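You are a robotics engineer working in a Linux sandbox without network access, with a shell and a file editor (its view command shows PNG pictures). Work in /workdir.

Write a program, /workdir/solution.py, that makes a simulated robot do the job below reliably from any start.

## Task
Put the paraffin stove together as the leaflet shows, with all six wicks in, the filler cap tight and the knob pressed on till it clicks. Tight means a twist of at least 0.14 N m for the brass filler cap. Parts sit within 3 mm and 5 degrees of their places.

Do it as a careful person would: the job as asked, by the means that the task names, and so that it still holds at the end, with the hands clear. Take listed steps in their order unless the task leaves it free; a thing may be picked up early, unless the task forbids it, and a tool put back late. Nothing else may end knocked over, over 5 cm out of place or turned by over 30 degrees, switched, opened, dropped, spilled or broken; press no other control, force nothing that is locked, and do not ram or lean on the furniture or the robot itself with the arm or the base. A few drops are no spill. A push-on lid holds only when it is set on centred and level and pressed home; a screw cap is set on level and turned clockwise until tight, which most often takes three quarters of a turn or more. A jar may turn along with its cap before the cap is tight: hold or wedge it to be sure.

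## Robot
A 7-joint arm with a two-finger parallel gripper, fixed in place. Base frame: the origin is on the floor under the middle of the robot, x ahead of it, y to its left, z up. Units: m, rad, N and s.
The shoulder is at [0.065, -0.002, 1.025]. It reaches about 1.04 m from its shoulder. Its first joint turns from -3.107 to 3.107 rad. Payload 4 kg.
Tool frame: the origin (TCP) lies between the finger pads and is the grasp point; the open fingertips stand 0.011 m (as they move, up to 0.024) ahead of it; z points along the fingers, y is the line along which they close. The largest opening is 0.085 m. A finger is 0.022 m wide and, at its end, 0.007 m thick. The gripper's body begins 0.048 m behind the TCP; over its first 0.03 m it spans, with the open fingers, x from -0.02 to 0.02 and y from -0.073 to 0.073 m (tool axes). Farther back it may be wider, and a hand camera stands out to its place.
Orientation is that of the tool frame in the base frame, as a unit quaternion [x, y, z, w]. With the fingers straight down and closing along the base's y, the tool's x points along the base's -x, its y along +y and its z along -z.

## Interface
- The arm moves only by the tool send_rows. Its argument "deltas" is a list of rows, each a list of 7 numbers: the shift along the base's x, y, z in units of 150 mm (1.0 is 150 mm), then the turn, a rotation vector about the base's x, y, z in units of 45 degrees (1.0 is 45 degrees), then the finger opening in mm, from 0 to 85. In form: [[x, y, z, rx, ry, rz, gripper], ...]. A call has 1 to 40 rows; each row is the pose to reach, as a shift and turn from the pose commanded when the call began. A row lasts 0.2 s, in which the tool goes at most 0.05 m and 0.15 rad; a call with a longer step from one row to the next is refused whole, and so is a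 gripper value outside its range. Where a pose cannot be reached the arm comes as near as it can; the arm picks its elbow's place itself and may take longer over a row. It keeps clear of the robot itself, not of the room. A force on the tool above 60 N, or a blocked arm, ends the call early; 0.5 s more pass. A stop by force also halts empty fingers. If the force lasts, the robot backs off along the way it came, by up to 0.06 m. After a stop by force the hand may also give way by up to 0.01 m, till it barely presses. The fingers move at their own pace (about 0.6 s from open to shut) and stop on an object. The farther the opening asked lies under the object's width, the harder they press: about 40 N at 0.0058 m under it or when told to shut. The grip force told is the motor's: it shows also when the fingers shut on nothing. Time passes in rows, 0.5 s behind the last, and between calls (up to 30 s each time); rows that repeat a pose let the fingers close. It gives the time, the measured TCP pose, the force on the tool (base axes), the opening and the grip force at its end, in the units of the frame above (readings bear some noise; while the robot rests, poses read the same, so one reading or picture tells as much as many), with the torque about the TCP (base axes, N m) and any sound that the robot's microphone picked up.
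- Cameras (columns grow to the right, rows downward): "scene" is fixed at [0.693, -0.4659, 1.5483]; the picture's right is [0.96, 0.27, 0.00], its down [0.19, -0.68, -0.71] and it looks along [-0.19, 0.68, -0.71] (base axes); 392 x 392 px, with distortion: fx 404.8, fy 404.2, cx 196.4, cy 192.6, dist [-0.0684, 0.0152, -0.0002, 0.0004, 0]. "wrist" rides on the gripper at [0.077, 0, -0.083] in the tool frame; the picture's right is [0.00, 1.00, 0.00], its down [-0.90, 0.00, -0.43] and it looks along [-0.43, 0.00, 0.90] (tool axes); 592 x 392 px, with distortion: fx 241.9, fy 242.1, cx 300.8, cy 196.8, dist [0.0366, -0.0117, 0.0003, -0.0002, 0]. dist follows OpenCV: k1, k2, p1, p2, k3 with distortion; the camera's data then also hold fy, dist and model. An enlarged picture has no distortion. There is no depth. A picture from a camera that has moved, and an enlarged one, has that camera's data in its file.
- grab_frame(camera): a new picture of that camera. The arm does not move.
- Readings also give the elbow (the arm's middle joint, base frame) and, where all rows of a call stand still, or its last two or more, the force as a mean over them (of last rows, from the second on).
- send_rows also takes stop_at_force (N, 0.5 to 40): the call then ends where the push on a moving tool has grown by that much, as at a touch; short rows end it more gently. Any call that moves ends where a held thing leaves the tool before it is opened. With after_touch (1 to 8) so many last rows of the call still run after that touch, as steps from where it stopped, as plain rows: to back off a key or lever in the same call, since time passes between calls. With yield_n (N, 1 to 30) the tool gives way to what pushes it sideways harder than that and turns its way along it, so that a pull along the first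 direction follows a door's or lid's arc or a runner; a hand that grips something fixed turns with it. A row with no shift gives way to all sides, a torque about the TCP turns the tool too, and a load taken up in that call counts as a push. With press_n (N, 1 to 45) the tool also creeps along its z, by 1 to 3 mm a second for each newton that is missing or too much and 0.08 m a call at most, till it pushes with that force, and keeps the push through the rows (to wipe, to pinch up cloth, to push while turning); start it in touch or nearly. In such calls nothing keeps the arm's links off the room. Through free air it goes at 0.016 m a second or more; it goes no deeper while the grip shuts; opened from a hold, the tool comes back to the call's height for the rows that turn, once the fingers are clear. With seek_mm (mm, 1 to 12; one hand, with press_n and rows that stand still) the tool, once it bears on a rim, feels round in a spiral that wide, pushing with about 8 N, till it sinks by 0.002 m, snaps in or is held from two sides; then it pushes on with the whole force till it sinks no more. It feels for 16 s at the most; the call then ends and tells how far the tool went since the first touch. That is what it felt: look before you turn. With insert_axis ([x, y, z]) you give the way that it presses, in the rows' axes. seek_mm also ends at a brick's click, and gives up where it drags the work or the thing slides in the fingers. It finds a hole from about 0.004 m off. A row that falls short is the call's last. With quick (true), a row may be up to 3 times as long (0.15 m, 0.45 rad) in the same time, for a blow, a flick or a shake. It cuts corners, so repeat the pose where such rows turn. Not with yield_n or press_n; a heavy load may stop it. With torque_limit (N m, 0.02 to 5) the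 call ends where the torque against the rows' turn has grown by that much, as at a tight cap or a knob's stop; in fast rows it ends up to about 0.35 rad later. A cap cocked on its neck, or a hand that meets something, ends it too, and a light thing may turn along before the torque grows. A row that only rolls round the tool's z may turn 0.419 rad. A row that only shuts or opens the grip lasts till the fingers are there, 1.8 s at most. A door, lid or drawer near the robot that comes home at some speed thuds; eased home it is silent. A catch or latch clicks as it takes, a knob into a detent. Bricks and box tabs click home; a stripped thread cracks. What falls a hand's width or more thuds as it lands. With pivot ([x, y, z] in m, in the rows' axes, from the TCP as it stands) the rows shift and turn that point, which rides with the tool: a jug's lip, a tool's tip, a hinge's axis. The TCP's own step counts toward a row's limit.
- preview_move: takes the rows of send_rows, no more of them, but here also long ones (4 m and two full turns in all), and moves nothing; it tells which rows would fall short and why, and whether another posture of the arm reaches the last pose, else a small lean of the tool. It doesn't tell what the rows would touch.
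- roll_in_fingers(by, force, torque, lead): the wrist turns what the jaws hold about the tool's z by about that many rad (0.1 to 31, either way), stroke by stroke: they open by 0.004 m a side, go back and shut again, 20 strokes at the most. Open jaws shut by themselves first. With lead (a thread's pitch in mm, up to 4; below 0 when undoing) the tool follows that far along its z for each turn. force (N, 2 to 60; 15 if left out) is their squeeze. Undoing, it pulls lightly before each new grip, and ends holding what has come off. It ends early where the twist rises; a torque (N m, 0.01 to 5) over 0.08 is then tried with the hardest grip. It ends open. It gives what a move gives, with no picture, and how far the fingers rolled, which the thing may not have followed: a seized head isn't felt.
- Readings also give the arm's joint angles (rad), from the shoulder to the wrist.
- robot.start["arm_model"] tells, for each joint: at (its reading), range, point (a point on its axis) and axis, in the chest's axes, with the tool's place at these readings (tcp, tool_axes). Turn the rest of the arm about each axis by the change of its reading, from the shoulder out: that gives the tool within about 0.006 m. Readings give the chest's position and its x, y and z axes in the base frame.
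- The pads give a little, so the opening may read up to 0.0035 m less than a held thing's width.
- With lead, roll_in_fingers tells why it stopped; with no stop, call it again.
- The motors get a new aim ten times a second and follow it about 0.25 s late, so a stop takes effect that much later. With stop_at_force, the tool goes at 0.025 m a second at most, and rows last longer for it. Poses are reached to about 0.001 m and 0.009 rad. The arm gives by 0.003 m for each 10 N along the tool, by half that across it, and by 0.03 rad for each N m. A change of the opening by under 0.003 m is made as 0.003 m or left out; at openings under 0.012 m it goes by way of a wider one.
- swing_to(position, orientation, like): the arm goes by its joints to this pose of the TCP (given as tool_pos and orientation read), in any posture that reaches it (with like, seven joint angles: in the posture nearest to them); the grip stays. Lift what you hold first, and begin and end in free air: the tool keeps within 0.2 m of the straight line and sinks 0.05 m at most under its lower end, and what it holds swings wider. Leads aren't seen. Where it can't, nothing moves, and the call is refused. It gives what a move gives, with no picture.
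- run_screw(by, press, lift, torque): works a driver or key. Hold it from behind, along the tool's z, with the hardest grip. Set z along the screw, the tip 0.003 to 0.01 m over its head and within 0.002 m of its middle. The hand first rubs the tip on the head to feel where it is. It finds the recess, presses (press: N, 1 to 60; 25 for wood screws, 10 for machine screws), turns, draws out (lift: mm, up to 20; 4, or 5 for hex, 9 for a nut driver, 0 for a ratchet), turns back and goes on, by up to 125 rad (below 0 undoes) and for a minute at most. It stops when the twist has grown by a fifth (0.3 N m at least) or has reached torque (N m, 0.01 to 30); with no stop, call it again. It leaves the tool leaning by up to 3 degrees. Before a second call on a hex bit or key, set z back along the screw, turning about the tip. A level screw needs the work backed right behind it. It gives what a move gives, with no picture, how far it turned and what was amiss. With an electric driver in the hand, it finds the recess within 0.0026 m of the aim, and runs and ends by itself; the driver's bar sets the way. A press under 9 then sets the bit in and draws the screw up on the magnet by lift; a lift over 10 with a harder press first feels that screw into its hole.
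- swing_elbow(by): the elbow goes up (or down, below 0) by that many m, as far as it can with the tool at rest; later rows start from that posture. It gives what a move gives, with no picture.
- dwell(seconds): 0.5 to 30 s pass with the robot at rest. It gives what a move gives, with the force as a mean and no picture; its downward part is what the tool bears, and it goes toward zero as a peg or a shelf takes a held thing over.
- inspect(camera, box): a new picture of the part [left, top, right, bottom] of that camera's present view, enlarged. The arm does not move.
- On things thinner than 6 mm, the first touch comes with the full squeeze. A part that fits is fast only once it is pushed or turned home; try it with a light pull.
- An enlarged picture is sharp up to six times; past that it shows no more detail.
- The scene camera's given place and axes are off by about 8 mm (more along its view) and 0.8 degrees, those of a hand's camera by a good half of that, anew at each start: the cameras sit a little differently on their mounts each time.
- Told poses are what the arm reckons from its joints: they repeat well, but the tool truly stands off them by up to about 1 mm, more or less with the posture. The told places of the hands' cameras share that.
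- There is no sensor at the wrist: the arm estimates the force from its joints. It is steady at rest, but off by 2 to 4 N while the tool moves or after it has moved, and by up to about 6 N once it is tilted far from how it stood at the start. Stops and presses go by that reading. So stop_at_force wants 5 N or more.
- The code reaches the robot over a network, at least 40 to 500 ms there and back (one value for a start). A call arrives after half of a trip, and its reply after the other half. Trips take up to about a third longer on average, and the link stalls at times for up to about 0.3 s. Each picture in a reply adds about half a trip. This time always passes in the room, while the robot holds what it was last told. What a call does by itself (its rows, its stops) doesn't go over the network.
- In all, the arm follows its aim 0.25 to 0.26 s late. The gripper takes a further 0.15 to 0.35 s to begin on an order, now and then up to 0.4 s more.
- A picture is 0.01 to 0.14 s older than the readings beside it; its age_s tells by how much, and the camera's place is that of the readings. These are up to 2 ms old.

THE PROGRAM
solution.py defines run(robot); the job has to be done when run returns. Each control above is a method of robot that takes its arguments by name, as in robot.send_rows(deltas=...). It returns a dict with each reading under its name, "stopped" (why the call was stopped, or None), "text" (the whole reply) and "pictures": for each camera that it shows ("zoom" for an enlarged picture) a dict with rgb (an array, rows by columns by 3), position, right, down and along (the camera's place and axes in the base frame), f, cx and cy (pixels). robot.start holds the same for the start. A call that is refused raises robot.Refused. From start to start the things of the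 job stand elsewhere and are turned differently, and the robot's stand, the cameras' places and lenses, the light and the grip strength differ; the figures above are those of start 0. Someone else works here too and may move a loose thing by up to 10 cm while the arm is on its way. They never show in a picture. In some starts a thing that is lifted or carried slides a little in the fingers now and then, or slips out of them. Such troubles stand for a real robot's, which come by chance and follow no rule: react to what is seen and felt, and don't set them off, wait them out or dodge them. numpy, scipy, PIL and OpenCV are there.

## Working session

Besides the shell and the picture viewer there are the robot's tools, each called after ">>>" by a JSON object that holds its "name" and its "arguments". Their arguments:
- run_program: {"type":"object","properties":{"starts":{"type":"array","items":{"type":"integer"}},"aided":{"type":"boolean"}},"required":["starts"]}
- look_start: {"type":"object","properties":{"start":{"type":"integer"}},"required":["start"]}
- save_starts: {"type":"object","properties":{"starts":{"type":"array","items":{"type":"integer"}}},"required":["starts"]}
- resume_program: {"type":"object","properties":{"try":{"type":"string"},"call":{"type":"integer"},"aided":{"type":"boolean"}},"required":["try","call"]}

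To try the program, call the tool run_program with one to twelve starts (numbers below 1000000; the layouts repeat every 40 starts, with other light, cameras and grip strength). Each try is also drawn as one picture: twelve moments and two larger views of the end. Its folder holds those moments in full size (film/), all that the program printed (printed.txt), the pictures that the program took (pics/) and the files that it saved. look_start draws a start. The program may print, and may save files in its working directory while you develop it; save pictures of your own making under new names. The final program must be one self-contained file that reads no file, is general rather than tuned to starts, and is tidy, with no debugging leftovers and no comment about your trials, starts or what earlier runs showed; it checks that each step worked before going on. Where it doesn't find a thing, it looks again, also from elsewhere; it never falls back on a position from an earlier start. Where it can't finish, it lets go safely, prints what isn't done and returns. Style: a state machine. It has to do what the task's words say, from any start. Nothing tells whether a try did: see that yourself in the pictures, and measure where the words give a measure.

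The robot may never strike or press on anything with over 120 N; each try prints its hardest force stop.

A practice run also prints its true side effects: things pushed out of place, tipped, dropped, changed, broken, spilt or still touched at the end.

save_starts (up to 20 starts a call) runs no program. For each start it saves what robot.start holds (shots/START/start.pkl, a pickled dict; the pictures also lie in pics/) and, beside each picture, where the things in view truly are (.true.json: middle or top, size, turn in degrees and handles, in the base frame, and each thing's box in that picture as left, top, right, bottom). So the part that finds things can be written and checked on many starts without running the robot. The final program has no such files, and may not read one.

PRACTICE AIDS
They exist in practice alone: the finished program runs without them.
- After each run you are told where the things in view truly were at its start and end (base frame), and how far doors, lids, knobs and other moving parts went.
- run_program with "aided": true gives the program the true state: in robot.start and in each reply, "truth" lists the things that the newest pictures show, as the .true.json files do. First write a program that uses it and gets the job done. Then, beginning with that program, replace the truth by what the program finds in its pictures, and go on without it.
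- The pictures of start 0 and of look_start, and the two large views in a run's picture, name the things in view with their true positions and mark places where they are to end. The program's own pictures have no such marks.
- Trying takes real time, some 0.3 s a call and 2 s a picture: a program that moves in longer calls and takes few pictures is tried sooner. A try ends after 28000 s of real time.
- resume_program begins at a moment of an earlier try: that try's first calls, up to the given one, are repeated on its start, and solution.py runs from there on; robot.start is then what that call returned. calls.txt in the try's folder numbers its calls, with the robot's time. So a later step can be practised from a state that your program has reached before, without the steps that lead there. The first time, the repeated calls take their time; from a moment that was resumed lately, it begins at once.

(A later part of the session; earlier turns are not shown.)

View /workdir/tmp/show.png

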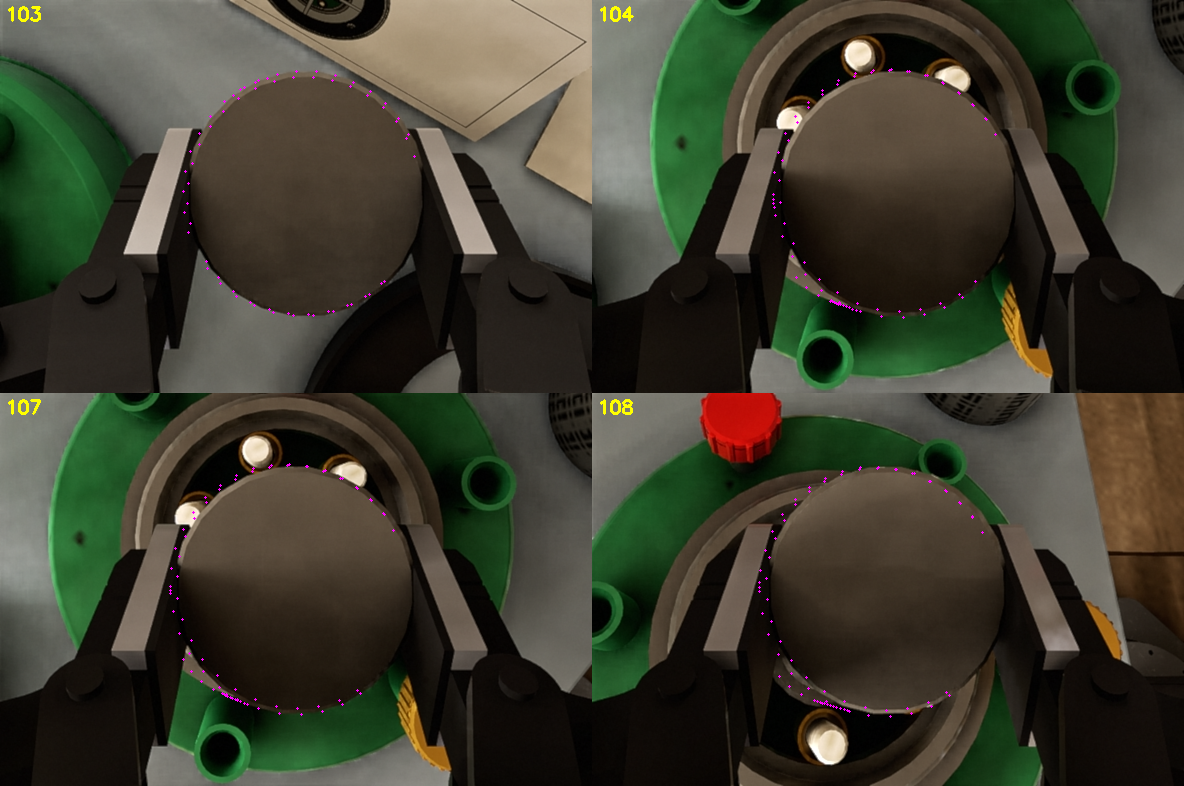

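```bash
cd /workdir && awk '/take_hold inner/{f=1} f' runs/028_start96/printed.txt | grep -E '^>>|measure_held|setting|grip|!!' | cut -c1-170 | awk '{ if ($0 ~ /measure_held/) {n++; if ($0 ~ /SLID/ || prev !~ /measure_held/) print} else print; prev=$0}' | head -120
```

```text
>> take_hold inner sleeve t=424 cpu=124 call=233
>> carry inner sleeve t=429 cpu=124 call=236
      setting cost 0.48 seat rel -43 pitch 30 roll -0 (496.1 335.4 85.0) tilt 0.0 dir 125 yaw -79.6
      measure_held v [103] 0.67/34 0.78/43 0.80/46  change [-3.1  1.1  0.2] 4.8deg w 45.2 | T-e [ 0.9  0.8 -0.1] tilt 0 yaw -141.0
>> line_up inner sleeve t=440 cpu=125 call=240
      measure_held v [104] 0.36/16 0.46/22 0.66/35 SLID change [-16.6   8.8   4.6] 22.1deg w 45.2 | T-e [ 7.3 -3.1 -2.8] tilt 0 yaw 139.0
>> carry inner sleeve t=440 cpu=126 call=243
      setting cost 0.62 seat rel -86 pitch 49 roll 10 (495.7 334.8 85.0) tilt 0.0 dir 159 yaw -124.5
      measure_held v [107] 0.63/34 0.68/36 0.68/35  change [ 0.8  0.1 -0.1] 0.9deg w 45.2 | T-e [ 7.  -3.  -2.5] tilt 0 yaw 139.0
>> line_up inner sleeve t=448 cpu=127 call=247
      measure_held v [108] 0.63/33 0.64/35 0.64/35  change [0.4 0.6 0. ] 1.1deg w 45.2 | T-e [ 3.8 -8.   0.1] tilt 22 yaw 98.0
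>> lower inner sleeve t=465 cpu=134 call=271
   !! stopped in row 5: TOUCH | None | F [3.2 1.2 1.3] w 45.2 tcp [490.3 343.2 901.3] q [ 1.2  1.   0.3  1.2  0.6  1.4 -1.9] []
   !! stopped in row 4: TOUCH | None | F [ 2.7  2.3 -1.1] w 45.2 tcp [489.6 343.1 901.1] q [ 1.2  1.   0.3  1.2  0.6  1.4 -1.9] []
>> line_up inner sleeve t=469 cpu=134 call=274
      measure_held v [126] 0.68/37 0.67/36 0.63/37  change [0.2 0.5 0.1] 1.0deg w 45.2 | T-e [ 4.2 -7.6  0.5] tilt 21 yaw 98.0
>> lower inner sleeve t=485 cpu=142 call=298
   !! stopped in row 5: TOUCH | None | F [2.4 1.4 1.5] w 45.2 tcp [489.9 343.4 900.6] q [ 1.2  1.   0.3  1.2  0.6  1.4 -1.9] []
   !! stopped in row 4: TOUCH | None | F [3.3 0.7 0.1] w 45.2 tcp [489.8 343.4 900.6] q [ 1.2  1.   0.3  1.2  0.6  1.4 -1.9] []
>> line_up inner sleeve t=488 cpu=142 call=301
      measure_held v [144] 0.70/37 0.69/37 0.65/34  change [ 0.7 -1.   0. ] 1.2deg w 45.2 | T-e [ 3.9 -6.6  0.2] tilt 22 yaw 98.0
>> lower inner sleeve t=494 cpu=146 call=312
   !! stopped in row 5: TOUCH | None | F [1.9 1.4 0. ] w 45.2 tcp [489.5 342.9 900.9] q [ 1.2  1.   0.3  1.2  0.6  1.4 -1.9] []
   !! stopped in row 3: TOUCH | None | F [3.4 0.5 1.4] w 45.2 tcp [490.  343.5 900.3] q [ 1.2  1.   0.3  1.2  0.6  1.4 -1.9] []
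>> carry inner sleeve t=499 cpu=146 call=315
      setting cost 5.63 ASIDE rel -69 pitch 49 roll 10 (270.9 581.9 0.0) tilt 0.0 dir 8 yaw -75.0
      measure_held v [153] 0.68/38 0.65/35 0.66/39  change [-0.4  0.6  0. ] 0.9deg w 45.2 | T-e [ 4.2 -7.5  0.1] tilt 22 yaw 98.0
>> set_down inner sleeve t=510 cpu=150 call=318
   !! stopped in row 10: TOUCH | None | F [2.3 0.9 2.4] w 45.2 tcp [262.1 584.6 800.7] q [ 1.7  1.1  0.1  1.2  0.8  1.2 -2. ] []
   !! stopped in row 4: TOUCH | None | F [ 2.2 -0.3  1.5] w 45.2 tcp [261.7 583.8 800.8] q [ 1.7  1.1  0.1  1.2  0.8  1.2 -2. ] []
>> search inner sleeve t=517 cpu=150 call=322
>> approach inner sleeve t=570 cpu=164 call=341
      grip cost 0.07 (15, 0, 0, 0) rel 6 pitch 15 roll 0 crowd 0.0 open 14 (284.9 579.2 -0.3) tilt 0.0 dir 69 yaw -0.0
>> recover inner sleeve t=581 cpu=165 call=346
>> search inner sleeve t=587 cpu=165 call=349
>> approach inner sleeve t=637 cpu=178 call=367
      grip cost 0.02 (15, 0, 0, 0) rel 0 pitch 15 roll 0 crowd 0.0 open 14 (231.6 618.8 -0.3) tilt 0.0 dir 139 yaw 0.1
>> take_hold inner sleeve t=646 cpu=179 call=372
>> carry inner sleeve t=652 cpu=179 call=375
      setting cost 0.02 seat rel 2 pitch 15 roll -0 (495.4 336.5 85.0) tilt 0.0 dir 66 yaw -34.5
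      measure_held v [172] 0.34/19 0.40/23 0.56/34 SLID change [ -3.8 -15.8  -2. ] 16.8deg w 45.2 | T-e [1.7 8.4 3.4] tilt 0 yaw 106.0
>> carry inner sleeve t=658 cpu=180 call=378
      setting cost 0.47 seat rel 43 pitch 31 roll -5 (495.4 336.5 85.0) tilt 0.0 dir 141 yaw 10.5
      measure_held v [173] 0.66/36 0.53/29 0.67/44  change [-0.   0.1 -0. ] 0.2deg w 45.2 | T-e [1.8 8.5 3. ] tilt 0 yaw 106.0
>> line_up inner sleeve t=666 cpu=181 call=382
      measure_held v [174] 0.71/38 0.56/30 0.67/44  change [ 0.1  0.5 -0. ] 0.3deg w 45.2 | T-e [-1.2  7.4  5.8] tilt 16 yaw 129.0
>> lower inner sleeve t=670 cpu=184 call=389
   !! stopped in row 6: TOUCH | None | F [-1.3  0.6  1.5] w 45.2 tcp [496.4 331.1 903. ] q [ 0.3  0.6 -0.1  1.7 -0.7  0.7  1.5] []
   !! stopped in row 4: TOUCH | None | F [-1.1  1.5  1.6] w 45.2 tcp [496.2 331.1 902.9] q [ 0.3  0.6 -0.1  1.7 -0.7  0.7  1.5] []
>> line_up inner sleeve t=676 cpu=184 call=392
      measure_held v [180] 0.66/35 0.56/30 0.65/43  change [ 0.   0.5 -0. ] 0.2deg w 45.2 | T-e [-1.6  7.   5.9] tilt 16 yaw 129.0
>> lower inner sleeve t=676 cpu=185 call=395
   !! stopped in row 6: TOUCH | None | F [-0.9  1.4  2. ] w 45.2 tcp [496.3 331.  903.3] q [ 0.3  0.6 -0.1  1.7 -0.7  0.7  1.5] []
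   !! stopped in row 4: TOUCH | None | F [-1.   2.1  0.7] w 45.2 tcp [496.7 330.9 902.9] q [ 0.3  0.6 -0.1  1.7 -0.7  0.7  1.5] []
>> line_up inner sleeve t=682 cpu=185 call=398
      measure_held v [183] 0.69/37 0.70/37 0.66/40  change [-0.1  0.1  0. ] 0.2deg w 45.2 | T-e [-1.6  7.9  5.5] tilt 16 yaw 129.0
>> lower inner sleeve t=682 cpu=186 call=401
   !! stopped in row 6: TOUCH | None | F [-0.2  1.5  2.6] w 45.2 tcp [495.9 331.5 903. ] q [ 0.3  0.6 -0.1  1.7 -0.6  0.7  1.5] []
   !! stopped in row 4: TOUCH | None | F [-1.4  2.2  0.9] w 45.2 tcp [495.8 331.  902.7] q [ 0.3  0.6 -0.1  1.7 -0.6  0.7  1.5] []
>> carry inner sleeve t=688 cpu=186 call=404
      setting cost 8.69 ASIDE rel 45 pitch 31 roll -4 (270.9 581.9 0.0) tilt 0.0 dir -89 yaw 45.0
      measure_held v [186] 0.70/38 0.56/31 0.67/42  change [-0.   0.5 -0. ] 0.2deg w 45.2 | T-e [-2.   7.5  5.2] tilt 16 yaw 129.0
>> set_down inner sleeve t=699 cpu=191 call=407
>> search inner sleeve t=705 cpu=191 call=410
>> approach inner sleeve t=754 cpu=204 call=426
      grip cost 0.22 (15, 0, 0, 0) rel -27 pitch 15 roll 0 crowd 0.0 open 14 (265.5 602.5 -0.3) tilt 0.0 dir 82 yaw -0.1
>> take_hold inner sleeve t=762 cpu=205 call=430
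>> carry inner sleeve t=767 cpu=205 call=433
      setting cost 0.02 seat rel 3 pitch 15 roll 0 (495.4 336.4 85.0) tilt 0.0 dir 64 yaw -4.6
      measure_held v [196] 0.42/25 0.48/28 0.62/36 SLID change [-1.4 -5.9 -0.6] 10.9deg w 44.9 | T-e [0.3 4.1 0.7] tilt 1 yaw -176.0
>> carry inner sleeve t=773 cpu=206 call=436
      setting cost 0.02 seat rel -4 pitch 22 roll -2 (495.4 336.4 85.0) tilt 0.0 dir -126 yaw -19.6
      measure_held v [197] 0.64/40 0.61/37 0.73/48  change [-0.3  0.1 -0. ] 0.6deg w 44.9 | T-e [1.2 4.4 0.8] tilt 1 yaw -176.0
>> line_up inner sleeve t=779 cpu=207 call=439
      measure_held v [198] 0.62/39 0.63/39 0.73/49  change [ 0.7 -0.2  0. ] 0.6deg w 44.9 | T-e [1.2 4.1 1.4] tilt 7 yaw 174.0
>> lower inner sleeve t=782 cpu=209 call=446
   !! stopped in row 5: TOUCH | None | F [1.7 1.8 2.3] w 44.9 tcp [491.8 334.4 905.3] q [ 0.4  0.5 -0.4  1.8  0.4  0.5 -0.4] []
   !! stopped in row 4: TOUCH | None | F [1.6 0.8 1.9] w 44.9 tcp [492.6 334.4 905.1] q [ 0.4  0.5 -0.4  1.8  0.4  0.5 -0.4] []
>> line_up inner sleeve t=788 cpu=209 call=449
      measure_held v [204] 0.66/42 0.68/44 0.75/50  change [0.3 0.1 0. ] 0.4deg w 44.9 | T-e [1.3 3.9 0.9] tilt 7 yaw 174.0
>> lower inner sleeve t=788 cpu=211 call=452
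   !! stopped in row 5: TOUCH | None | F [2.4 1.2 1.6] w 44.9 tcp [491.7 333.6 905. ] q [ 0.4  0.5 -0.4  1.8  0.4  0.5 -0.4] []
   !! stopped in row 4: TOUCH | None | F [1.3 2.1 0.6] w 44.9 tcp [491.7 333.9 904.9] q [ 0.4  0.5 -0.4  1.8  0.4  0.5 -0.4] []
>> line_up inner sleeve t=793 cpu=211 call=455
      measure_held v [207] 0.64/41 0.64/40 0.74/49  change [0.4 0.1 0. ] 0.4deg w 44.9 | T-e [1.3 3.7 0.8] tilt 7 yaw 174.0
>> lower inner sleeve t=793 cpu=212 call=458
   !! stopped in row 8: TOUCH | None | F [0.9 2.7 1.6] w 44.9 tcp [491.1 333.2 892.9] q [ 0.4  0.5 -0.3  1.8  0.4  0.5 -0.4] []
   !! stopped in row 4: TOUCH | None | F [1.9 2.6 0.6] w 45.2 tcp [493.8 334.2 891.9] q [ 0.4  0.5 -0.3  1.8  0.4  0.5 -0.4] []
>> carry inner sleeve t=800 cpu=212 call=461
      setting cost 11.50 ASIDE rel -32 pitch 21 roll -2 (270.9 581.9 0.0) tilt 0.0 dir -152 yaw -15.0
      measure_held v [210] 0.61/39 0.66/43 0.76/51  change [ 0.8 -0.1  0.1] 1.2deg w 45.2 | T-e [-0.   3.   1.9] tilt 4 yaw 173.0
>> set_down inner sleeve t=810 cpu=216 call=464
>> give_up inner sleeve t=816 cpu=216 call=467
```

```bash
cd /workdir && cat src/c_shapes.py
```

```text
# ---------------------------------------------------------------- what the things look like

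COLOURS = {
    "red": lambda r, g, b: (r > 2.2 * g + 8) & (r > 2.2 * b + 8),
    "brass": lambda r, g, b: (r > 1.15 * g) & (r < 2.2 * g) & (r > 2.4 * b + 8),
    "green": lambda r, g, b: (g > 1.45 * r + 3) & (g > 1.15 * b),
    "wood": lambda r, g, b: (r > 1.02 * g) & (g > 1.15 * b) & (r < 4 * b) & (r > 90),
    "white": lambda r, g, b: (b > 0.72 * r) & (r > 0.97 * b) & (r > 140),
    "pale": lambda r, g, b: (b > 0.5 * r) & (r > 0.97 * b) & (g < 1.15 * r) & (r > 55),
    "black": lambda r, g, b: (r < 55) & (g < 45) & (b < 45) & (g < 1.3 * r + 4),
    "dull": lambda r, g, b: (r < 2 * b + 5) & (b < r + 2) & (g < 1.05 * r + 2) & (g > 0.7 * r) & (r > 20) & (r < 170),
    "grey": lambda r, g, b: (r < 1.5 * b + 10) & (b < 1.4 * r + 10) & (g < 1.25 * r + 8) & (g > 0.7 * r - 8),
}
COLOURS.update({"not " + name: lambda r, g, b, test=COLOURS[name]: ~test(r, g, b) for name in ("red", "brass", "wood")})
EDGE_BINS = 8

# An edge's cue is the mix of red, green and blue that is stronger inside the edge than outside it.
ANY, LIGHT, RED, GREEN = np.zeros(3), unit([1, 1, 1]), np.array([1, 0, 0]), np.array([0, 1, 0])
REDDER, GREENER, WARMER = unit([1, -1, 0]), unit([-1, 1, 0]), unit([1, 0, -1])


def circle(count):
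    return compass((np.arange(count) + 0.5) * 2 * np.pi / count)


def marks_round(radius):
    """The directions in which a circle of this radius (mm) is sampled."""
    return circle(int(np.clip(8 * np.sqrt(radius), 12, 60)))


def layer_of(colour):
    return EDGE_BINS + list(COLOURS).index(colour)


class Shape:
    """The edges, colours and solids of a rigid thing. Its z runs up its axis from its foot."""

    def __init__(self, dark=False):
        self.dark = dark                    # whether only its outline shows
        self.edges = np.zeros((0, 12))      # point, tangent, outward direction, cue
        self.sides = np.zeros((0, 5))       # radius, height, cue of points on the outline of a round side
        self.paints = np.zeros((0, 4))      # point, layer of its colour
        self.halos = []                     # radius, layer of a colour that shows all round the thing
        self.rods = np.zeros((0, 9))
        self._surfaces = {}

    def _add_edges(self, points, tangents, outward, cue):
        rows = np.hstack(np.broadcast_arrays(points * MM, tangents, outward, cue))
        self.edges = np.vstack([self.edges, rows])
        return self

    def rim(self, radius, z, cue=ANY, at=0):
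        out = marks_round(radius)
        return self._add_edges(at + out * radius + UP * z, np.cross(UP, out), out, cue)

    def line(self, a, b, outward):
        along = np.subtract(b, a)
        return self._add_edges(np.linspace(a, b, int(norm(along) / 7) + 2), unit(along), unit(outward), ANY)

    def side(self, radius, bottom, top, cue=ANY):
        heights = np.linspace(bottom, top, int(1.5 * np.sqrt(top - bottom)) + 1)
        self.sides = np.vstack([self.sides] + [[radius * MM, z * MM, *cue] for z in heights])
        return self

    def dab(self, colour, *points):
        self.paints = np.vstack([self.paints, np.c_[np.multiply(points, MM), np.full(len(points), layer_of(colour))]])
        return self

    def paint(self, colour, radius, *heights, at=0):
        return self.dab(colour, *[at + out * radius + UP * z for z in heights for out in marks_round(radius)[::2]])

    def halo(self, colour, radius):
        self.halos.append((radius * MM, layer_of(colour)))
        return self

    def rod(self, a, b, inner, outer):
        along = np.subtract(b, a)
        row = [*np.multiply(a, MM), *unit(along), norm(along) * MM, inner * MM, outer * MM]
        self.rods = np.vstack([self.rods, row])
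        return self

    def tube(self, inner, outer, bottom, top, at=0):
        return self.rod(at + UP * bottom, at + UP * top, inner, outer)

    def include(self, other, pose):
        """Adds the rims, colours and solids of another shape at a pose."""
        turn = pose[:3, :3].T
        edges = other.edges
        self.edges = np.vstack([self.edges, np.c_[apply(pose, edges[:, 0:3]), edges[:, 3:6] @ turn,
                                                  edges[:, 6:9] @ turn, edges[:, 9:12]]])
        self.paints = np.vstack([self.paints, np.c_[apply(pose, other.paints[:, :3]), other.paints[:, 3]]])
        self.rods = np.vstack([self.rods, place_rods(pose, other.rods)])

    def edges_from(self, eye):
        """All edges as they appear from a point in the shape's own frame."""
        rows = [self.edges]
        radius, z, cue = self.sides[:, 0:1], self.sides[:, 1:2], self.sides[:, 2:]
        aside = np.arccos(np.minimum(radius[:, 0] / max(norm(eye[:2]), 1e-6), 1))
        for sign in (-1, 1):
            out = compass(bearing(eye) + sign * aside)
            rows.append(np.hstack(np.broadcast_arrays(out * radius + UP * z, UP, out, cue))[aside > 0.5])
        return np.vstack(rows)

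    def halos_from(self, eye):
        """The colour marks round the shape as it appears from a point in its own frame."""
        ring = apply(frame(rotvec=swing(UP, eye - self.middle)), circle(24))
        marks = [np.c_[self.middle + ring * radius, np.full(len(ring), layer)] for radius, layer in self.halos]
        return np.reshape(marks, (-1, 4))

    def surface(self, spacing):
        """Points on the sides and ends of the solids, at most this far apart."""
        if spacing not in self._surfaces:
            points = []
            for rod in self.rods:
                length, inner, outer = rod[6:9]
                rings = [(outer, z) for z in np.linspace(0, length, int(length / spacing) + 2)]
                rings += product(np.arange(outer - spacing, inner, -spacing), (0, length))
                own = [circle(int(2 * np.pi * radius / spacing) + 6) * radius + UP * z for radius, z in rings]
                points.append(apply(frame(rod[0:3], swing(UP, rod[3:6])), np.vstack(own)))
            self._surfaces[spacing] = np.vstack(points)
        return self._surfaces[spacing]

    def underside(self, pose, spacing):
        """The lowest points of the shape at a pose, about this far apart."""
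        points = apply(pose, self.surface(spacing))
        points = points[points[:, 2].argsort()]
        return points[np.unique(np.round(points[:, :2] / spacing) @ (1000, 1), return_index=True)[1]]

    def flipped(self, pose):
        """The pose turned end for end."""
        return pose @ turned(np.eye(4), (np.pi, 0, 0), self.middle)

    def apart(self, pose, other):
        """How far any point of the shape has to go from one pose to the other."""
        return norm(apply(pose, self.skin) - apply(other, self.skin)).max()

    @property
    def skin(self):
        return self.surface(30 * MM)

    @cached_property
    def middle(self):
        return (self.skin.min(0) + self.skin.max(0)) / 2

    @cached_property
    def extent(self):
        return norm(self.skin - self.middle).max()


DECK = 85
TUBES = [33 * compass(angle * DEG) for angle in range(0, 360, 60)]
SOCKETS = [82 * compass(angle * DEG) for angle in (90, 210, 330)]
NECK = 84 * compass(-90 * DEG)
SPINDLE = 84 * compass(30 * DEG)
RACK_HOLES = [np.array([x, y, 5.0]) for x in range(-84, 85, 42) for y in (-22, 22)]


def tank_shape():
    shape = Shape().tube(0, 104, 0, 48).tube(0, 95, 48, 56).tube(0, 78, 56, 60)
    shape.tube(0, 24.5, 56, DECK).tube(0, 16.4, DECK, 92).tube(41.1, 61.5, 56, DECK).tube(47.7, 52.4, DECK, 92)
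    shape.tube(0, 3, 56, 99, SPINDLE).tube(0, 7, 56, 87, SPINDLE).tube(0, 11, 56, 100, NECK)
    shape.rim(16.4, 92).rim(41.1, DECK, -LIGHT).rim(52.4, 92).rim(61.5, DECK, REDDER)
    shape.rim(104.1, 48, GREENER).rim(8.7, 100, -RED, NECK).rim(11, 100, RED, NECK)
    shape.paint("green", 72, 62).paint("green", 92, 57).paint("brass", 10, 100, at=NECK)
    for at in TUBES:
        shape.rim(8.56, DECK, RED, at).tube(5.3, 8.56, 56, DECK, at)
    for at in SOCKETS:
        shape.rim(7.96, DECK, -GREEN, at).rim(10.6, DECK, GREEN, at).tube(6.3, 10.6, 56, DECK, at)
    return shape


def rack_shape():
    shape = Shape()
    for sign in (-1, 1):
        shape.line((-98, 40 * sign, 22), (98, 40 * sign, 22), (0, sign, 0))
        shape.line((100.5 * sign, -38, 22), (100.5 * sign, 38, 22), (sign, 0, 0))
        for y in (7.5 * sign, 22 * sign, 29 * sign):
            shape.rod((-100, y, 11), (100, y, 11), 0, 11)
    for x, y in product(range(-63, 64, 42), (-28, 0, 28)):
        shape.dab("wood", (x, y, 22))
    for x, y in [*product((-80, -30, 30, 80), (-53, 53)), *product((-113, 113), (-20, 20))]:
        shape.dab("not wood", (x, y, 0))
    return shape


def knob_shape():
    shape = Shape().tube(0, 13.9, 0, 16.5).tube(0, 12.4, 16.5, 18)
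    shape.rim(13.9, 16.5, RED).rim(13.9, 0, REDDER).rim(4, 0, -RED).side(14.2, 2, 15, REDDER)
    return shape.paint("red", 10, 0, 18).paint("red", 4, 18).paint("red", 14, 8).halo("not red", 19.5)


def cap_shape():
    shape = Shape().tube(0, 15.8, 0, 15.8).tube(0, 14.8, 15.8, 17)
    shape.rim(16, 16, RED).rim(15.8, -0.5, WARMER).rim(12, 0, -RED).side(16, 2, 14, WARMER)
    shape.paint("brass", 12, 17).paint("brass", 5, 17).paint("brass", 16, 8).paint("brass", 14.5, 0)
    return shape.halo("not brass", 21)


def wick_shape():
    shape = Shape().tube(0, 5, 3, 52).tube(0, 4, 0, 54)
    shape.rim(4, 54.2).rim(4.95, 16.6).rim(5, 3.8).side(4.75, 19, 51).side(4.85, 5, 15)
    return shape.paint("pale", 2.5, 54).paint("pale", 5, 28, 38, 48).paint("brass", 5, 5, 9, 13)


def inner_shape():
    shape = Shape().tube(0, 23, 0, 59).tube(0, 22, 59, 60)
    shape.rim(21.9, 60.2).rim(23, 58).rim(22.9, 0).rim(20, 0).side(23, 4, 56)
    return shape.paint("dull", 17, 60).paint("dull", 8, 60).paint("dull", 23, 20, 40)


def outer_shape():
    shape = Shape().tube(41.5, 44.4, 0, 70)
    shape.rim(41.5, 70).rim(44.4, 70).rim(41.5, 0).rim(44.4, 0).side(44.4, 4, 66)
    return shape.paint("grey", 43, 0, 70)


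def chimney_shape():
    shape = Shape().tube(56.1, 59, 0, 95)
    shape.rim(56.1, 95, -GREEN).rim(59, 95).rim(56.1, 0, -GREENER).rim(59, 0, GREENER).side(59, 4, 91, GREENER)
    return shape.paint("green", 57.5, 0, 95).paint("green", 59, 45).paint("green", 56, 45)


def leg_shape():
    shape = Shape().tube(0, 6, 0, 132).tube(0, 9, 132, 135).tube(0, 4, 135, 139).tube(0, 2, 139, 147)
    shape.rim(8.9, 135).rim(8.9, 132).rim(4.1, 135.4).rim(1, 147).rim(6, 1.8).side(5.95, 4, 66).side(5.95, 70, 128)
    for z in range(137, 147):
        shape.side(np.interp(z, (139, 147), (4, 1)), z, z)
    return shape.paint("grey", 6.5, 135).paint("grey", 6, 110)


def ring_shape():
    shape = Shape(dark=True).tube(61.9, 76, 0, 4).tube(88, 104.8, 0, 4).tube(101.4, 104.8, 4, 16.6)
    shape.rim(61.9, 0, LIGHT).rim(61.9, 4, LIGHT).rim(104.8, 16.6, -LIGHT).rim(104.8, 0, -LIGHT)
    for at in SOCKETS:
        shape.rim(4.3, 2, LIGHT, at)
    return shape.paint("black", 70, 0, 4).paint("black", 95, 0, 4)


def pan_shape():
    shape = Shape().tube(52.7, 60, 0, 8.5).tube(52.7, 71, 8.5, 10.6)
    shape.rim(52.7, 10.6).rim(71, 10.6).paint("grey", 62, 10.6)
    for quarter in range(4):
        along, across = compass(quarter * 90 * DEG), compass((quarter + 1) * 90 * DEG)
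        shape.rod(UP * 28.5, UP * 28.5 + along * 71, 0, 2.5).rod(UP * 20, UP * 20 + along * 71, 0, 2.5)
        for out in (across, -across):
            shape.line(along * 8 + out * 2.5 + UP * 31, along * 68 + out * 2.5 + UP * 31, out)
    return shape


# A way to hold a part. The pads close on the point contact (mm), where the part is width (mm) thick. They close along
# the shape's y, and the angle between the fingers and the part's axis lies within leans; or, rolled, along its axis.
# The hand may come slewed (a rotation vector) where the closing jaws turn the part into line. Angles are in degrees.
Hold = namedtuple("Hold", "leans contact width cost slew roll", defaults=(0, (0, 0, 0), 0))


def by_the_sides(leans, width, *heights):
    return [Hold(leans, (0, 0, z), width, 0.5 * rank) for rank, z in enumerate(heights)]


def by_the_ends(length):
    return [Hold((0, 0), (0, 0, length / 2), length, 1, roll=roll) for roll in (90, -90)]


def by_the_wall(leans, radius, z, width, cant=0):
    return [Hold(leans, (0, side * radius, z), width, 0.3 * cant, (-side * cant, 0, 0)) for side in (1, -1)]


class Kind:
    """A kind of thing and how it is handled.

    symmetry: the turn (degrees) about its axis after which it looks the same; 0 if it is round.
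    lean: the angle (degrees) between the fingers and its axis that suits it best.
    grip_turn: its holds are as good after any turn about its axis by a multiple of this angle (degrees).
    tilts: the angles (degrees) between its axis and the vertical at which it rests on a bare table.
    reversible: whether its two ends are alike.
    sure: the score at which a match of it ends a search.
    """

    def __init__(self, name, shape, holds=(), symmetry=0, lean=10, grip_turn=15, tilts=(0, 90, 180), reversible=False,
                 sure=0.58):
        self.name, self.shape, self.holds, self.tilts, self.reversible = name, shape, holds, tilts, reversible
        self.symmetry, self.lean, self.grip_turn, self.sure = symmetry * DEG, lean * DEG, grip_turn * DEG, sure


TANK = Kind("tank", tank_shape(), symmetry=360, tilts=[0])
RACK = Kind("rack", rack_shape(), symmetry=180, tilts=[0])
KNOB = Kind("knob", knob_shape(),
            by_the_sides((0, 120), 27.5, 11) + by_the_sides((125, 180), 27.5, 7) + by_the_ends(18))
CAP = Kind("filler cap", cap_shape(),
           by_the_sides((0, 120), 31.6, 10.5) + by_the_sides((125, 180), 31.6, 6.5) + by_the_ends(17))
WICK = Kind("wick", wick_shape(), lean=15, sure=0.45,
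            holds=[*by_the_sides((0, 30), 10, 48), *by_the_sides((35, 130), 10, 42, 50, 28, 8),
                   *by_the_sides((135, 180), 10, 8), *by_the_ends(54)])
INNER = Kind("inner sleeve", inner_shape(), lean=15,
             holds=[*by_the_sides((0, 30), 45, 46), *by_the_sides((35, 130), 45, 40, 52, 14),
                    *by_the_sides((135, 180), 45, 16), *by_the_ends(60)])
OUTER = Kind("outer sleeve", outer_shape(), by_the_wall((0, 20), 43, 61, 4) + by_the_wall((25, 50), 43, 59, 4),
             tilts=(0, 90), reversible=True)
CHIMNEY = Kind("chimney", chimney_shape(), by_the_wall((0, 50), 57.5, 84, 2.5), tilts=(0, 90), reversible=True)
LEG = Kind("leg", leg_shape(), lean=15, tilts=(0, 88.7), sure=0.55,
           holds=by_the_sides((0, 25), 17.7, 128) + by_the_sides((55, 140), 12, 75, 105, 45, 12))
RING = Kind("top ring", ring_shape(), symmetry=120, lean=0, tilts=[0],
            holds=[*by_the_wall((5, 10), 103.1, 14.4, 2.5),
                   *(hold for cant in (0, 8, 16) for hold in by_the_wall((0, 0), 103.1, 12.5, 2.5, cant))])
PAN = Kind("pan support", pan_shape(), symmetry=90, lean=25, grip_turn=90, tilts=[0],
           holds=[Hold((0, 50), (-out, 0, 20), 6, 0.1 * abs(slew) + 0.03 * (out - 24), (0, 0, slew))
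                  for out in (24, 36) for slew in (0, -12, 12, -22, 22)])

# seat: where the part's foot comes to rest (mm, tank's frame). entry: its foot's height where it meets its guide.
# drop: from how far over its seat it slides home by itself. sink: how far it goes down when it is made fast.
Step = namedtuple("Step", "kind seat entry drop sink", defaults=(0, 0))
STEPS = [
    Step(KNOB, SPINDLE + UP * 89.4, 99, sink=1.1),
    Step(CAP, NECK + UP * 92, 100, sink=4),
    *[Step(WICK, TUBES[k] + UP * 55, 85, drop=21) for k in (1, 2, 0, 3, 5, 4)],
    Step(INNER, UP * DECK, 109),
    Step(OUTER, UP * DECK, 109),
    Step(CHIMNEY, UP * DECK, 106),
    *[Step(LEG, at + UP * 55, 85, drop=14) for at in SOCKETS],
    Step(RING, UP * 190, 202),
    Step(PAN, UP * 185.5, 195),
]
```

```bash
cd /workdir && cat src/d_view.py
```

```text
# ---------------------------------------------------------------- pictures

def fingertip(width):
    """How far the fingertips stand ahead of the TCP at this opening."""
    return np.sqrt(0.0575 ** 2 - (width / 2 - 0.0057) ** 2) - 0.033


def finger_boxes(width):
    """Boxes in the tool frame round what the wrist camera sees of the hand."""
    tip, half = fingertip(width), width / 2
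    links = [[[-0.014, max(half - 0.008, 0.003), -0.1], [0.014, half + out * MM, tip - back * MM]]
             for out, back in ((16, 38), (33, 44), (40, 51), (47, 59), (56, 66))]
    one_side = np.array([
        [[-0.012, half - 0.0005, tip - 0.040], [0.012, half + 0.008, tip + 0.001]],
        [[-0.008, half, tip - 0.040], [0.008, half + 0.015, tip - 0.004]],
        [[-0.030, 0.0, -0.1], [0.030, 0.04, -0.066]], *links])
    return np.vstack([one_side, one_side * [1, -1, 1]])


def between_pads(points, width):
    """Which of these points in the tool frame lie between the finger pads."""
    return (abs(points - UP * (fingertip(width) - 0.019)) < (0.011, width / 2 + 0.002, 0.018)).all(-1)


# Points on edges in a shape's frame and in the camera's, with their normals in the picture, their cues, and how much
# of their length shows.
Edges = namedtuple("Edges", "points local normals cues weights")


class Mount:
    """Where a camera truly sits, seen from where the robot tells that it sits."""

    def __init__(self):
        self.offset = np.eye(4)


class View:
    """A picture, with its camera and the hand that shows in it."""

    def __init__(self, picture, mount, tool=None, width=None):
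        self.rgb = picture["rgb"]
        self.focal, self.centre = picture["f"], np.array([picture["cx"], picture["cy"]])
        self.size = np.array(self.rgb.shape[1::-1])
        self.told = frame(picture["position"])
        u, _, vt = np.linalg.svd(np.transpose([picture["right"], picture["down"], picture["along"]]))
        self.told[:3, :3] = u @ vt
        self.mount, self.tool, self.width = mount, tool, width
        self._layers = {}

    @property
    def camera(self):
        return self.told @ self.mount.offset

    @cached_property
    def smooth(self):
        return cv2.GaussianBlur(self.rgb.astype(np.float32), (0, 0), 1.1)

    @cached_property
    def _edges(self):
        """The picture's edge pixels, and the direction across each in units of a bin."""
        tone = np.sqrt(self.smooth + 10) * 250
        dx, dy = cv2.Sobel(tone, -1, 1, 0), cv2.Sobel(tone, -1, 0, 1)
        xx, xy, yy = (dx * dx).sum(2), (dx * dy).sum(2), (dy * dy).sum(2)
        strength = np.sqrt(xx + yy)
        across = np.arctan2(2 * xy, xx - yy) / 2
        floor = np.clip(np.percentile(strength, 25), 30, 150)
        slope = [np.clip(strength * part(across), -32000, 32000).astype(np.int16) for part in (np.cos, np.sin)]
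        return cv2.Canny(*slope, 2.5 * floor, 5 * floor, L2gradient=True) > 0, across * EDGE_BINS / np.pi

    def region_of(self, seeds):
        """The smooth patches of the picture in which these points lie."""
        tone = np.log(cv2.GaussianBlur(self.smooth, (0, 0), 0.8) + 25)
        slope = norm(np.dstack([cv2.Sobel(tone, -1, 1, 0), cv2.Sobel(tone, -1, 0, 1)])) / 8
        smooth = cv2.erode((slope < 0.035).astype(np.uint8), np.ones((3, 3)))
        labels = cv2.connectedComponents(smooth, connectivity=4)[1]
        pixels = self.project(seeds)
        columns, rows = pixels[self.holds(pixels)].astype(int).T
        votes = np.bincount(labels[rows, columns], minlength=labels.max() + 1)
        votes[0] = 0
        return cv2.dilate((votes >= 4)[labels].astype(np.uint8), np.ones((5, 5))) > 0

    def layer(self, index):
        """Each pixel's distance from the nearest edge of one direction, or from the nearest pixel of one colour."""
        if index not in self._layers:
            if index < EDGE_BINS:
                edges, across = self._edges
                marked = edges & (abs(wrap(across - index, EDGE_BINS)) < 0.85)
            else:
                marked = list(COLOURS.values())[index - EDGE_BINS](*cv2.split(self.smooth))
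            self._layers[index] = np.minimum(cv2.distanceTransform((~marked).astype(np.uint8), cv2.DIST_L2, 3), 999)
        return self._layers[index]

    def pixels(self, local):
        """Where points given in the camera's frame fall in the picture."""
        return local[..., :2] / np.maximum(local[..., 2:], 1e-3) * self.focal + self.centre

    def project(self, points):
        return self.pixels(apply(inverse(self.camera), points))

    def holds(self, pixels, margin=2):
        return ((pixels >= margin) & (pixels < self.size - 1 - margin)).all(-1)

    def looks(self, colour, points):
        """Which of these points show in that colour."""
        pixels = self.project(points)
        columns, rows = np.clip(pixels, 0, self.size - 1).astype(int).T
        return self.holds(pixels) & COLOURS[colour](*self.smooth[rows, columns].T)

    def tones(self, points):
        """How bright the picture is at these points."""
        columns, rows = np.clip(self.project(points), 0, self.size - 1).astype(int).T
        return self.smooth[rows, columns].sum(1)

    def shown(self, points):
        """Those of these points that are in view."""
        return points[self.holds(self.project(points)) & self.unhidden(points, NO_RODS)]

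    def on_plane(self, pixels, z):
        """The points at height z that these pixels show."""
        rays = np.c_[(pixels - self.centre) / self.focal, np.ones(len(pixels))] @ self.camera[:3, :3].T
        return origin(self.camera) + rays * (z - self.camera[2, 3]) / np.minimum(rays[:, 2:], -1e-3)

    def unhidden(self, points, rods):
        """Which points neither the hand nor one of these solids hides."""
        eye = origin(self.camera)
        hidden = behind_rods(points, eye, rods)
        if self.tool is not None:
            to_tool = inverse(self.tool)
            hidden |= behind_boxes(apply(to_tool, points), apply(to_tool, eye), finger_boxes(self.width))
        return ~hidden

    def edges_of(self, shape, pose, blockers):
        """The edges of a shape that are not hidden."""
        eye = apply(inverse(pose), origin(self.camera))
        edges = shape.edges_from(eye)
        edges = edges[~behind_rods(edges[:, 0:3] + shape.dark * (edges[:, 0:3] - eye), eye, shape.rods)]
        edges = edges[self.unhidden(apply(pose, edges[:, 0:3]), blockers)]
        to_camera = inverse(self.camera) @ pose
        local = apply(to_camera, edges[:, 0:3])
        sight_plane = np.cross(unit(local), edges[:, 3:6] @ to_camera[:3, :3].T)
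        sight_plane *= np.sign((sight_plane * (edges[:, 6:9] @ to_camera[:3, :3].T)).sum(1) + 1e-12)[:, None]
        return Edges(edges[:, 0:3], local, unit(sight_plane[:, :2]), edges[:, 9:12], norm(sight_plane))

    def paints_of(self, shape, pose, blockers):
        """The colour marks of a shape that are neither hidden nor in the fingers' shade: their points and layers."""
        paints = np.vstack([shape.paints, shape.halos_from(apply(inverse(pose), origin(self.camera)))])
        seen = self.unhidden(apply(pose, paints[:, :3]), np.vstack([place_rods(pose, shape.rods), blockers]))
        seen &= ~between_pads(apply(inverse(self.tool) @ pose, paints[:, :3]), min(self.width, 0.012))
        return paints[seen, :3], paints[seen, 3].astype(int)

    def agreement(self, points, layers, weights, poses, tolerance):
        """For each pose of these marks: the weight of those that agree with the picture, and of those in it."""
        hits, counts = np.zeros(len(poses)), np.zeros(len(poses))
        to_camera = np.tensordot(inverse(self.camera)[:3], poses.T, (1, 1)).astype(np.float32)
        points, weights = np.c_[points, np.ones(len(points))].astype(np.float32), weights.astype(np.float32)
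        for index in np.unique(layers):
            (x, y, z), weight = points[layers == index] @ to_camera, weights[layers == index]
            scale = np.float32(self.focal) / np.maximum(z, 1e-3)
            u, v = x * scale + np.float32(self.centre[0]), y * scale + np.float32(self.centre[1])
            distance = cv2.remap(self.layer(index), u, v, cv2.INTER_NEAREST, borderValue=-1)
            limit = np.float32(tolerance) * scale * (1 if index < EDGE_BINS else 0.5) + 1.2
            inside = distance >= 0
            hits += weight @ (np.maximum(1 - (distance / limit) ** 2, 0) * inside)
            counts += weight @ inside
        return np.array([hits, counts])

    def find_edges(self, pixels, normals, cues, reach):
        """Looks along each normal, up to reach pixels either way, for an edge: its offset, and a weight."""
        steps = np.arange(-np.ceil(reach) - 1, np.ceil(reach) + 1.1, 0.5)
        line = (pixels[:, None] + steps[:, None] * normals[:, None]).astype(np.float32)
        colours = cv2.remap(self.smooth, line[..., 0], line[..., 1], cv2.INTER_LINEAR)
        fall = (colours[:, :-4] - colours[:, 4:]) / 2
        strength = np.where(cues.any(1)[:, None], (fall * cues[:, None]).sum(2), norm(fall) * 0.8)
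        before, here, after = strength[:, :-2], strength[:, 1:-1], strength[:, 2:]
        steps = steps[3:-3]
        peaks = (here >= before) & (here > after) & (here > 1.2)
        merit = np.sqrt(np.maximum(here, 0)) * peaks * np.exp(-0.7 * (steps / reach) ** 2)
        best = np.arange(len(pixels)), merit.argmax(1)
        bend = np.minimum(before[best] - 2 * here[best] + after[best], -1e-6)
        offsets = steps[best[1]] + 0.25 * (before[best] - after[best]) / bend * peaks[best]
        inside = self.holds(line[:, 0]) & self.holds(line[:, -1])
        return offsets, peaks[best] * inside * np.minimum(here[best] / 5, 1)


# ---------------------------------------------------------------- finding shapes in pictures

NO_RODS = np.zeros((0, 9))
NO_SHIFT = np.zeros((1, 3))
CELL = 0.09
PLAY_UNITS = np.repeat([MM, DEG], 3)
SCATTER = np.vstack([np.zeros(6), np.random.default_rng(0).uniform(-1, 1, (6000, 6))])


class Match(namedtuple("Match", "score size pose")):
    """A pose of a shape, the share of its edges and colours that the pictures confirm, and how much of it shows."""

    @property
    def merit(self):
        return (self.score - 0.1) * self.size

    def beats(self, other):
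        """Whether it explains the pictures clearly better than a match that is likelier in itself."""
        return self.merit > 1.2 * other.merit + 5 and self.score > other.score + 0.15


NO_MATCH = Match(0, 0, None)


def best_of(matches):
    return max(matches, key=lambda found: found.merit, default=NO_MATCH)


def clearest(matches):
    return max(matches, key=lambda found: found.score, default=NO_MATCH)


def match_among(views, shape, pose, trials, tolerance, blockers):
    """The best of these trial poses, which all lie near a pose."""
    edge, paint = np.zeros((2, len(trials))), np.zeros((2, len(trials)))
    middles = trials[:, :3, :3] @ shape.middle + trials[:, :3, 3]
    box = np.array(list(product(*zip(middles.min(0) - shape.extent, middles.max(0) + shape.extent))))
    for view in views:
        corners = view.project(box)
        if (corners.max(0) < 0).any() or (corners.min(0) > view.size).any():
            continue
        edges = view.edges_of(shape, pose, blockers)
        bins = np.round(np.arctan2(*edges.normals.T[::-1]) * EDGE_BINS / np.pi).astype(int) % EDGE_BINS
        edge += view.agreement(edges.points, bins, edges.weights, trials, tolerance)
        points, layers = view.paints_of(shape, pose, blockers)
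        paint += view.agreement(points, layers, np.ones(len(layers)), trials, tolerance)
    few = 0.06 * (len(shape.edges) + 2 * len(shape.sides))
    scores = edge[0] / (edge[1] + few) * (paint[0] + 1) / (paint[1] + 1.5)
    best = scores.argmax()
    return Match(scores[best], edge[1, best], trials[best])


def match(views, shape, pose, shifts=NO_SHIFT, tolerance=0.7 * MM, blockers=NO_RODS):
    """Tries a shape at each shift from a pose and gives the best."""
    trials = np.tile(pose, (len(shifts), 1, 1))
    trials[:, :3, 3] += shifts
    return match_among(views, shape, pose, trials, tolerance, blockers)


def best_match(views, shape, poses, shifts=NO_SHIFT, tolerance=0.7 * MM, blockers=NO_RODS):
    return best_of(match(views, shape, pose, shifts, tolerance, blockers) for pose in poses)


def hunt(views, shape, pose, spans, pivot, blockers=NO_RODS):
    """Closes in on a pose that is off by up to three shifts (mm) and three turns (degrees) in the frame pivot."""
    spans, on_pivot = spans * PLAY_UNITS, inverse(pivot) @ pose
    levers = np.r_[1, 1, 1, norm(np.cross(np.eye(3)[:, None], apply(on_pivot, shape.skin))).max(1)]
    sizes = MM * 1.15 ** np.arange(30)
    while True:
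        counts = np.maximum(2 * spans * levers / sizes[:, None], 1).prod(1)
        size = sizes[np.argmax(counts < len(SCATTER) / 2)]
        offsets = SCATTER[:int(4 * counts[0]) + 20] * spans
        trials = frames(offsets[:, :3], offsets[:, 3:])
        found = match_among(views, shape, pivot @ on_pivot, pivot @ trials @ on_pivot, max(0.8 * size, MM), blockers)
        if size == sizes[0]:
            return found
        on_pivot = inverse(pivot) @ found.pose
        spans = np.minimum(spans, np.maximum(spans / 2, size / levers)) * 0.9


def sight(view, shape, pose, reach, blockers):
    """Pairs a shape's edge points with edges in a picture, each given as a plane through the camera."""
    edges = view.edges_of(shape, pose, blockers)
    points, local, normals, cues, weights = (part[view.holds(view.pixels(edges.local))] for part in edges)
    if not len(points):
        return view, points, local, weights
    pixels, pixel_size = view.pixels(local), np.median(local[:, 2]) / view.focal
    offsets, strengths = view.find_edges(pixels, normals, cues, max(reach / pixel_size, 1.5))
    rays = (pixels + offsets[:, None] * normals - view.centre) / view.focal
    planes = unit(np.c_[normals, -(normals * rays).sum(1)])
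    return view, points, planes, weights * strengths / (0.4 * MM + pixel_size) ** 2


def fit(views, shape, pose, play, pivot=None, blockers=NO_RODS, reaches=(1.5, 1, 0.6, 0.5), apparent=None):
    """Moves a shape till its edges lie on those in the pictures.

    play tells how far the pose may be off: three shifts (mm) and three turns (degrees) in the frame pivot.
    reaches tell how far (mm) edges are looked for in each round. Given the pose at which the shape appears in each
    single view, the camera's mount is fitted too.
    """
    pivot = pose if pivot is None else pivot
    mount = views[0].mount
    play = np.r_[play, (4, 4, 8, 0.6, 0.6, 0.6) if apparent else np.zeros(6)] * np.tile(PLAY_UNITS, 2)
    change = np.r_[np.zeros(6), origin(mount.offset), rotvec_of(mount.offset)]
    fitted = pose
    for number, reach in enumerate(np.multiply(reaches, MM)):
        apart = apparent and number == 0
        sights = [sight(view, shape, apparent[k] if apart else fitted, reach, blockers) for k, view in enumerate(views)]
        for softness in (30, 10, 3, 1, 1, 1) if apart else (1, 1, 1, 1):
            matrix, vector = np.eye(12), -change / np.maximum(play, 1e-9) * (play > 0)
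            for view, points, planes, weights in sights:
                to_camera = inverse(view.camera)
                local = apply(to_camera @ fitted, points)
                errors = (local * planes).sum(1)
                pivot_planes = planes @ (to_camera @ pivot)[:3, :3]
                levers = apply(inverse(pivot) @ fitted, points) - change[:3]
                slopes = play * np.c_[pivot_planes, np.cross(levers, pivot_planes), -planes, -np.cross(local, planes)]
                weighted = slopes.T * (weights / (1 + (3 * errors / reach / softness) ** 2))
                matrix, vector = matrix + weighted @ slopes, vector - weighted @ errors
            change += play * np.linalg.solve(matrix, vector)
            fitted = pivot @ frame(change[0:3], change[3:6]) @ inverse(pivot) @ pose
            if apparent:
                mount.offset = frame(change[6:9], change[9:12])
    return match(views, shape, fitted, blockers=blockers)


def scan(views, shape, stances, cells, step, count, ground=None, blockers=NO_RODS):
    """Tries a shape in each stance all over these cells, resting on the ground. Gives the best matches that differ."""
    found, best, square = [], [], grid(CELL / 2, step)
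    for stance in stances:
        underside = shape.underside(stance, 1.6 * step) if ground else None
        for cell in cells:
            pose = moved(stance, cell)
            shifts = ground.rests(underside + cell, pose, shape, square, step) if ground else square
            if len(shifts):
                usual = shifts.mean(0)
                found.append(match(views, shape, moved(pose, usual), shifts - usual, step * 0.7, blockers))
    for candidate in sorted(found, key=lambda other: -other.merit):
        if len(best) < count and all(shape.apart(candidate.pose, other.pose) > 5 * step for other in best):
            best.append(candidate)
    return best


def settle(views, shape, pose, reach, turn=0.0, blockers=NO_RODS):
    """Fits a thing that rests as in this pose, but may stand up to reach away and be turned up to turn."""
    step = max(reach / 12, 0.8 * MM)
    poses = [turned(pose, UP * angle, apply(pose, shape.middle)) for angle in np.arange(-turn, turn + 1e-6, 2 * DEG)]
    rough = best_match(views, shape, poses, grid(reach, step), max(step, 1.2 * MM), blockers).pose
    play = (3, 3, 0.3, 0, 0, 2 if turn else 0)
    stayed, shifted = (fit(views, shape, start, play, frame(apply(start, shape.middle)), blockers)
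                       for start in (pose, rough))
    return stayed if stayed.score > shifted.score - 0.02 else shifted


def polish(views, shape, pose, step, spins, blockers):
    """Fits a thing in all its freedoms, from a pose that is off by a step or two and by any of these spins."""
    cube = np.array(list(product((-1, -0.5, 0, 0.5, 1), repeat=3)))
    pose = best_match(views, shape, [pose @ spin(angle) for angle in spins], cube * step, step * 0.7, blockers).pose
    for size in (step, 0.6 * step, 0.35 * step):
        turns = grid(1, 1) * size / shape.extent * 1.3
        poses = [pose @ turned(np.eye(4), turn, shape.middle) for turn in turns]
        pose = best_match(views, shape, poses, cube * size * 1.5, max(size * 0.7, MM), blockers).pose
    play = (2, 2, 2, 4, 4, 3 if len(spins) > 1 else 0)
    return fit(views, shape, pose, play, pose @ frame(shape.middle), blockers)
```

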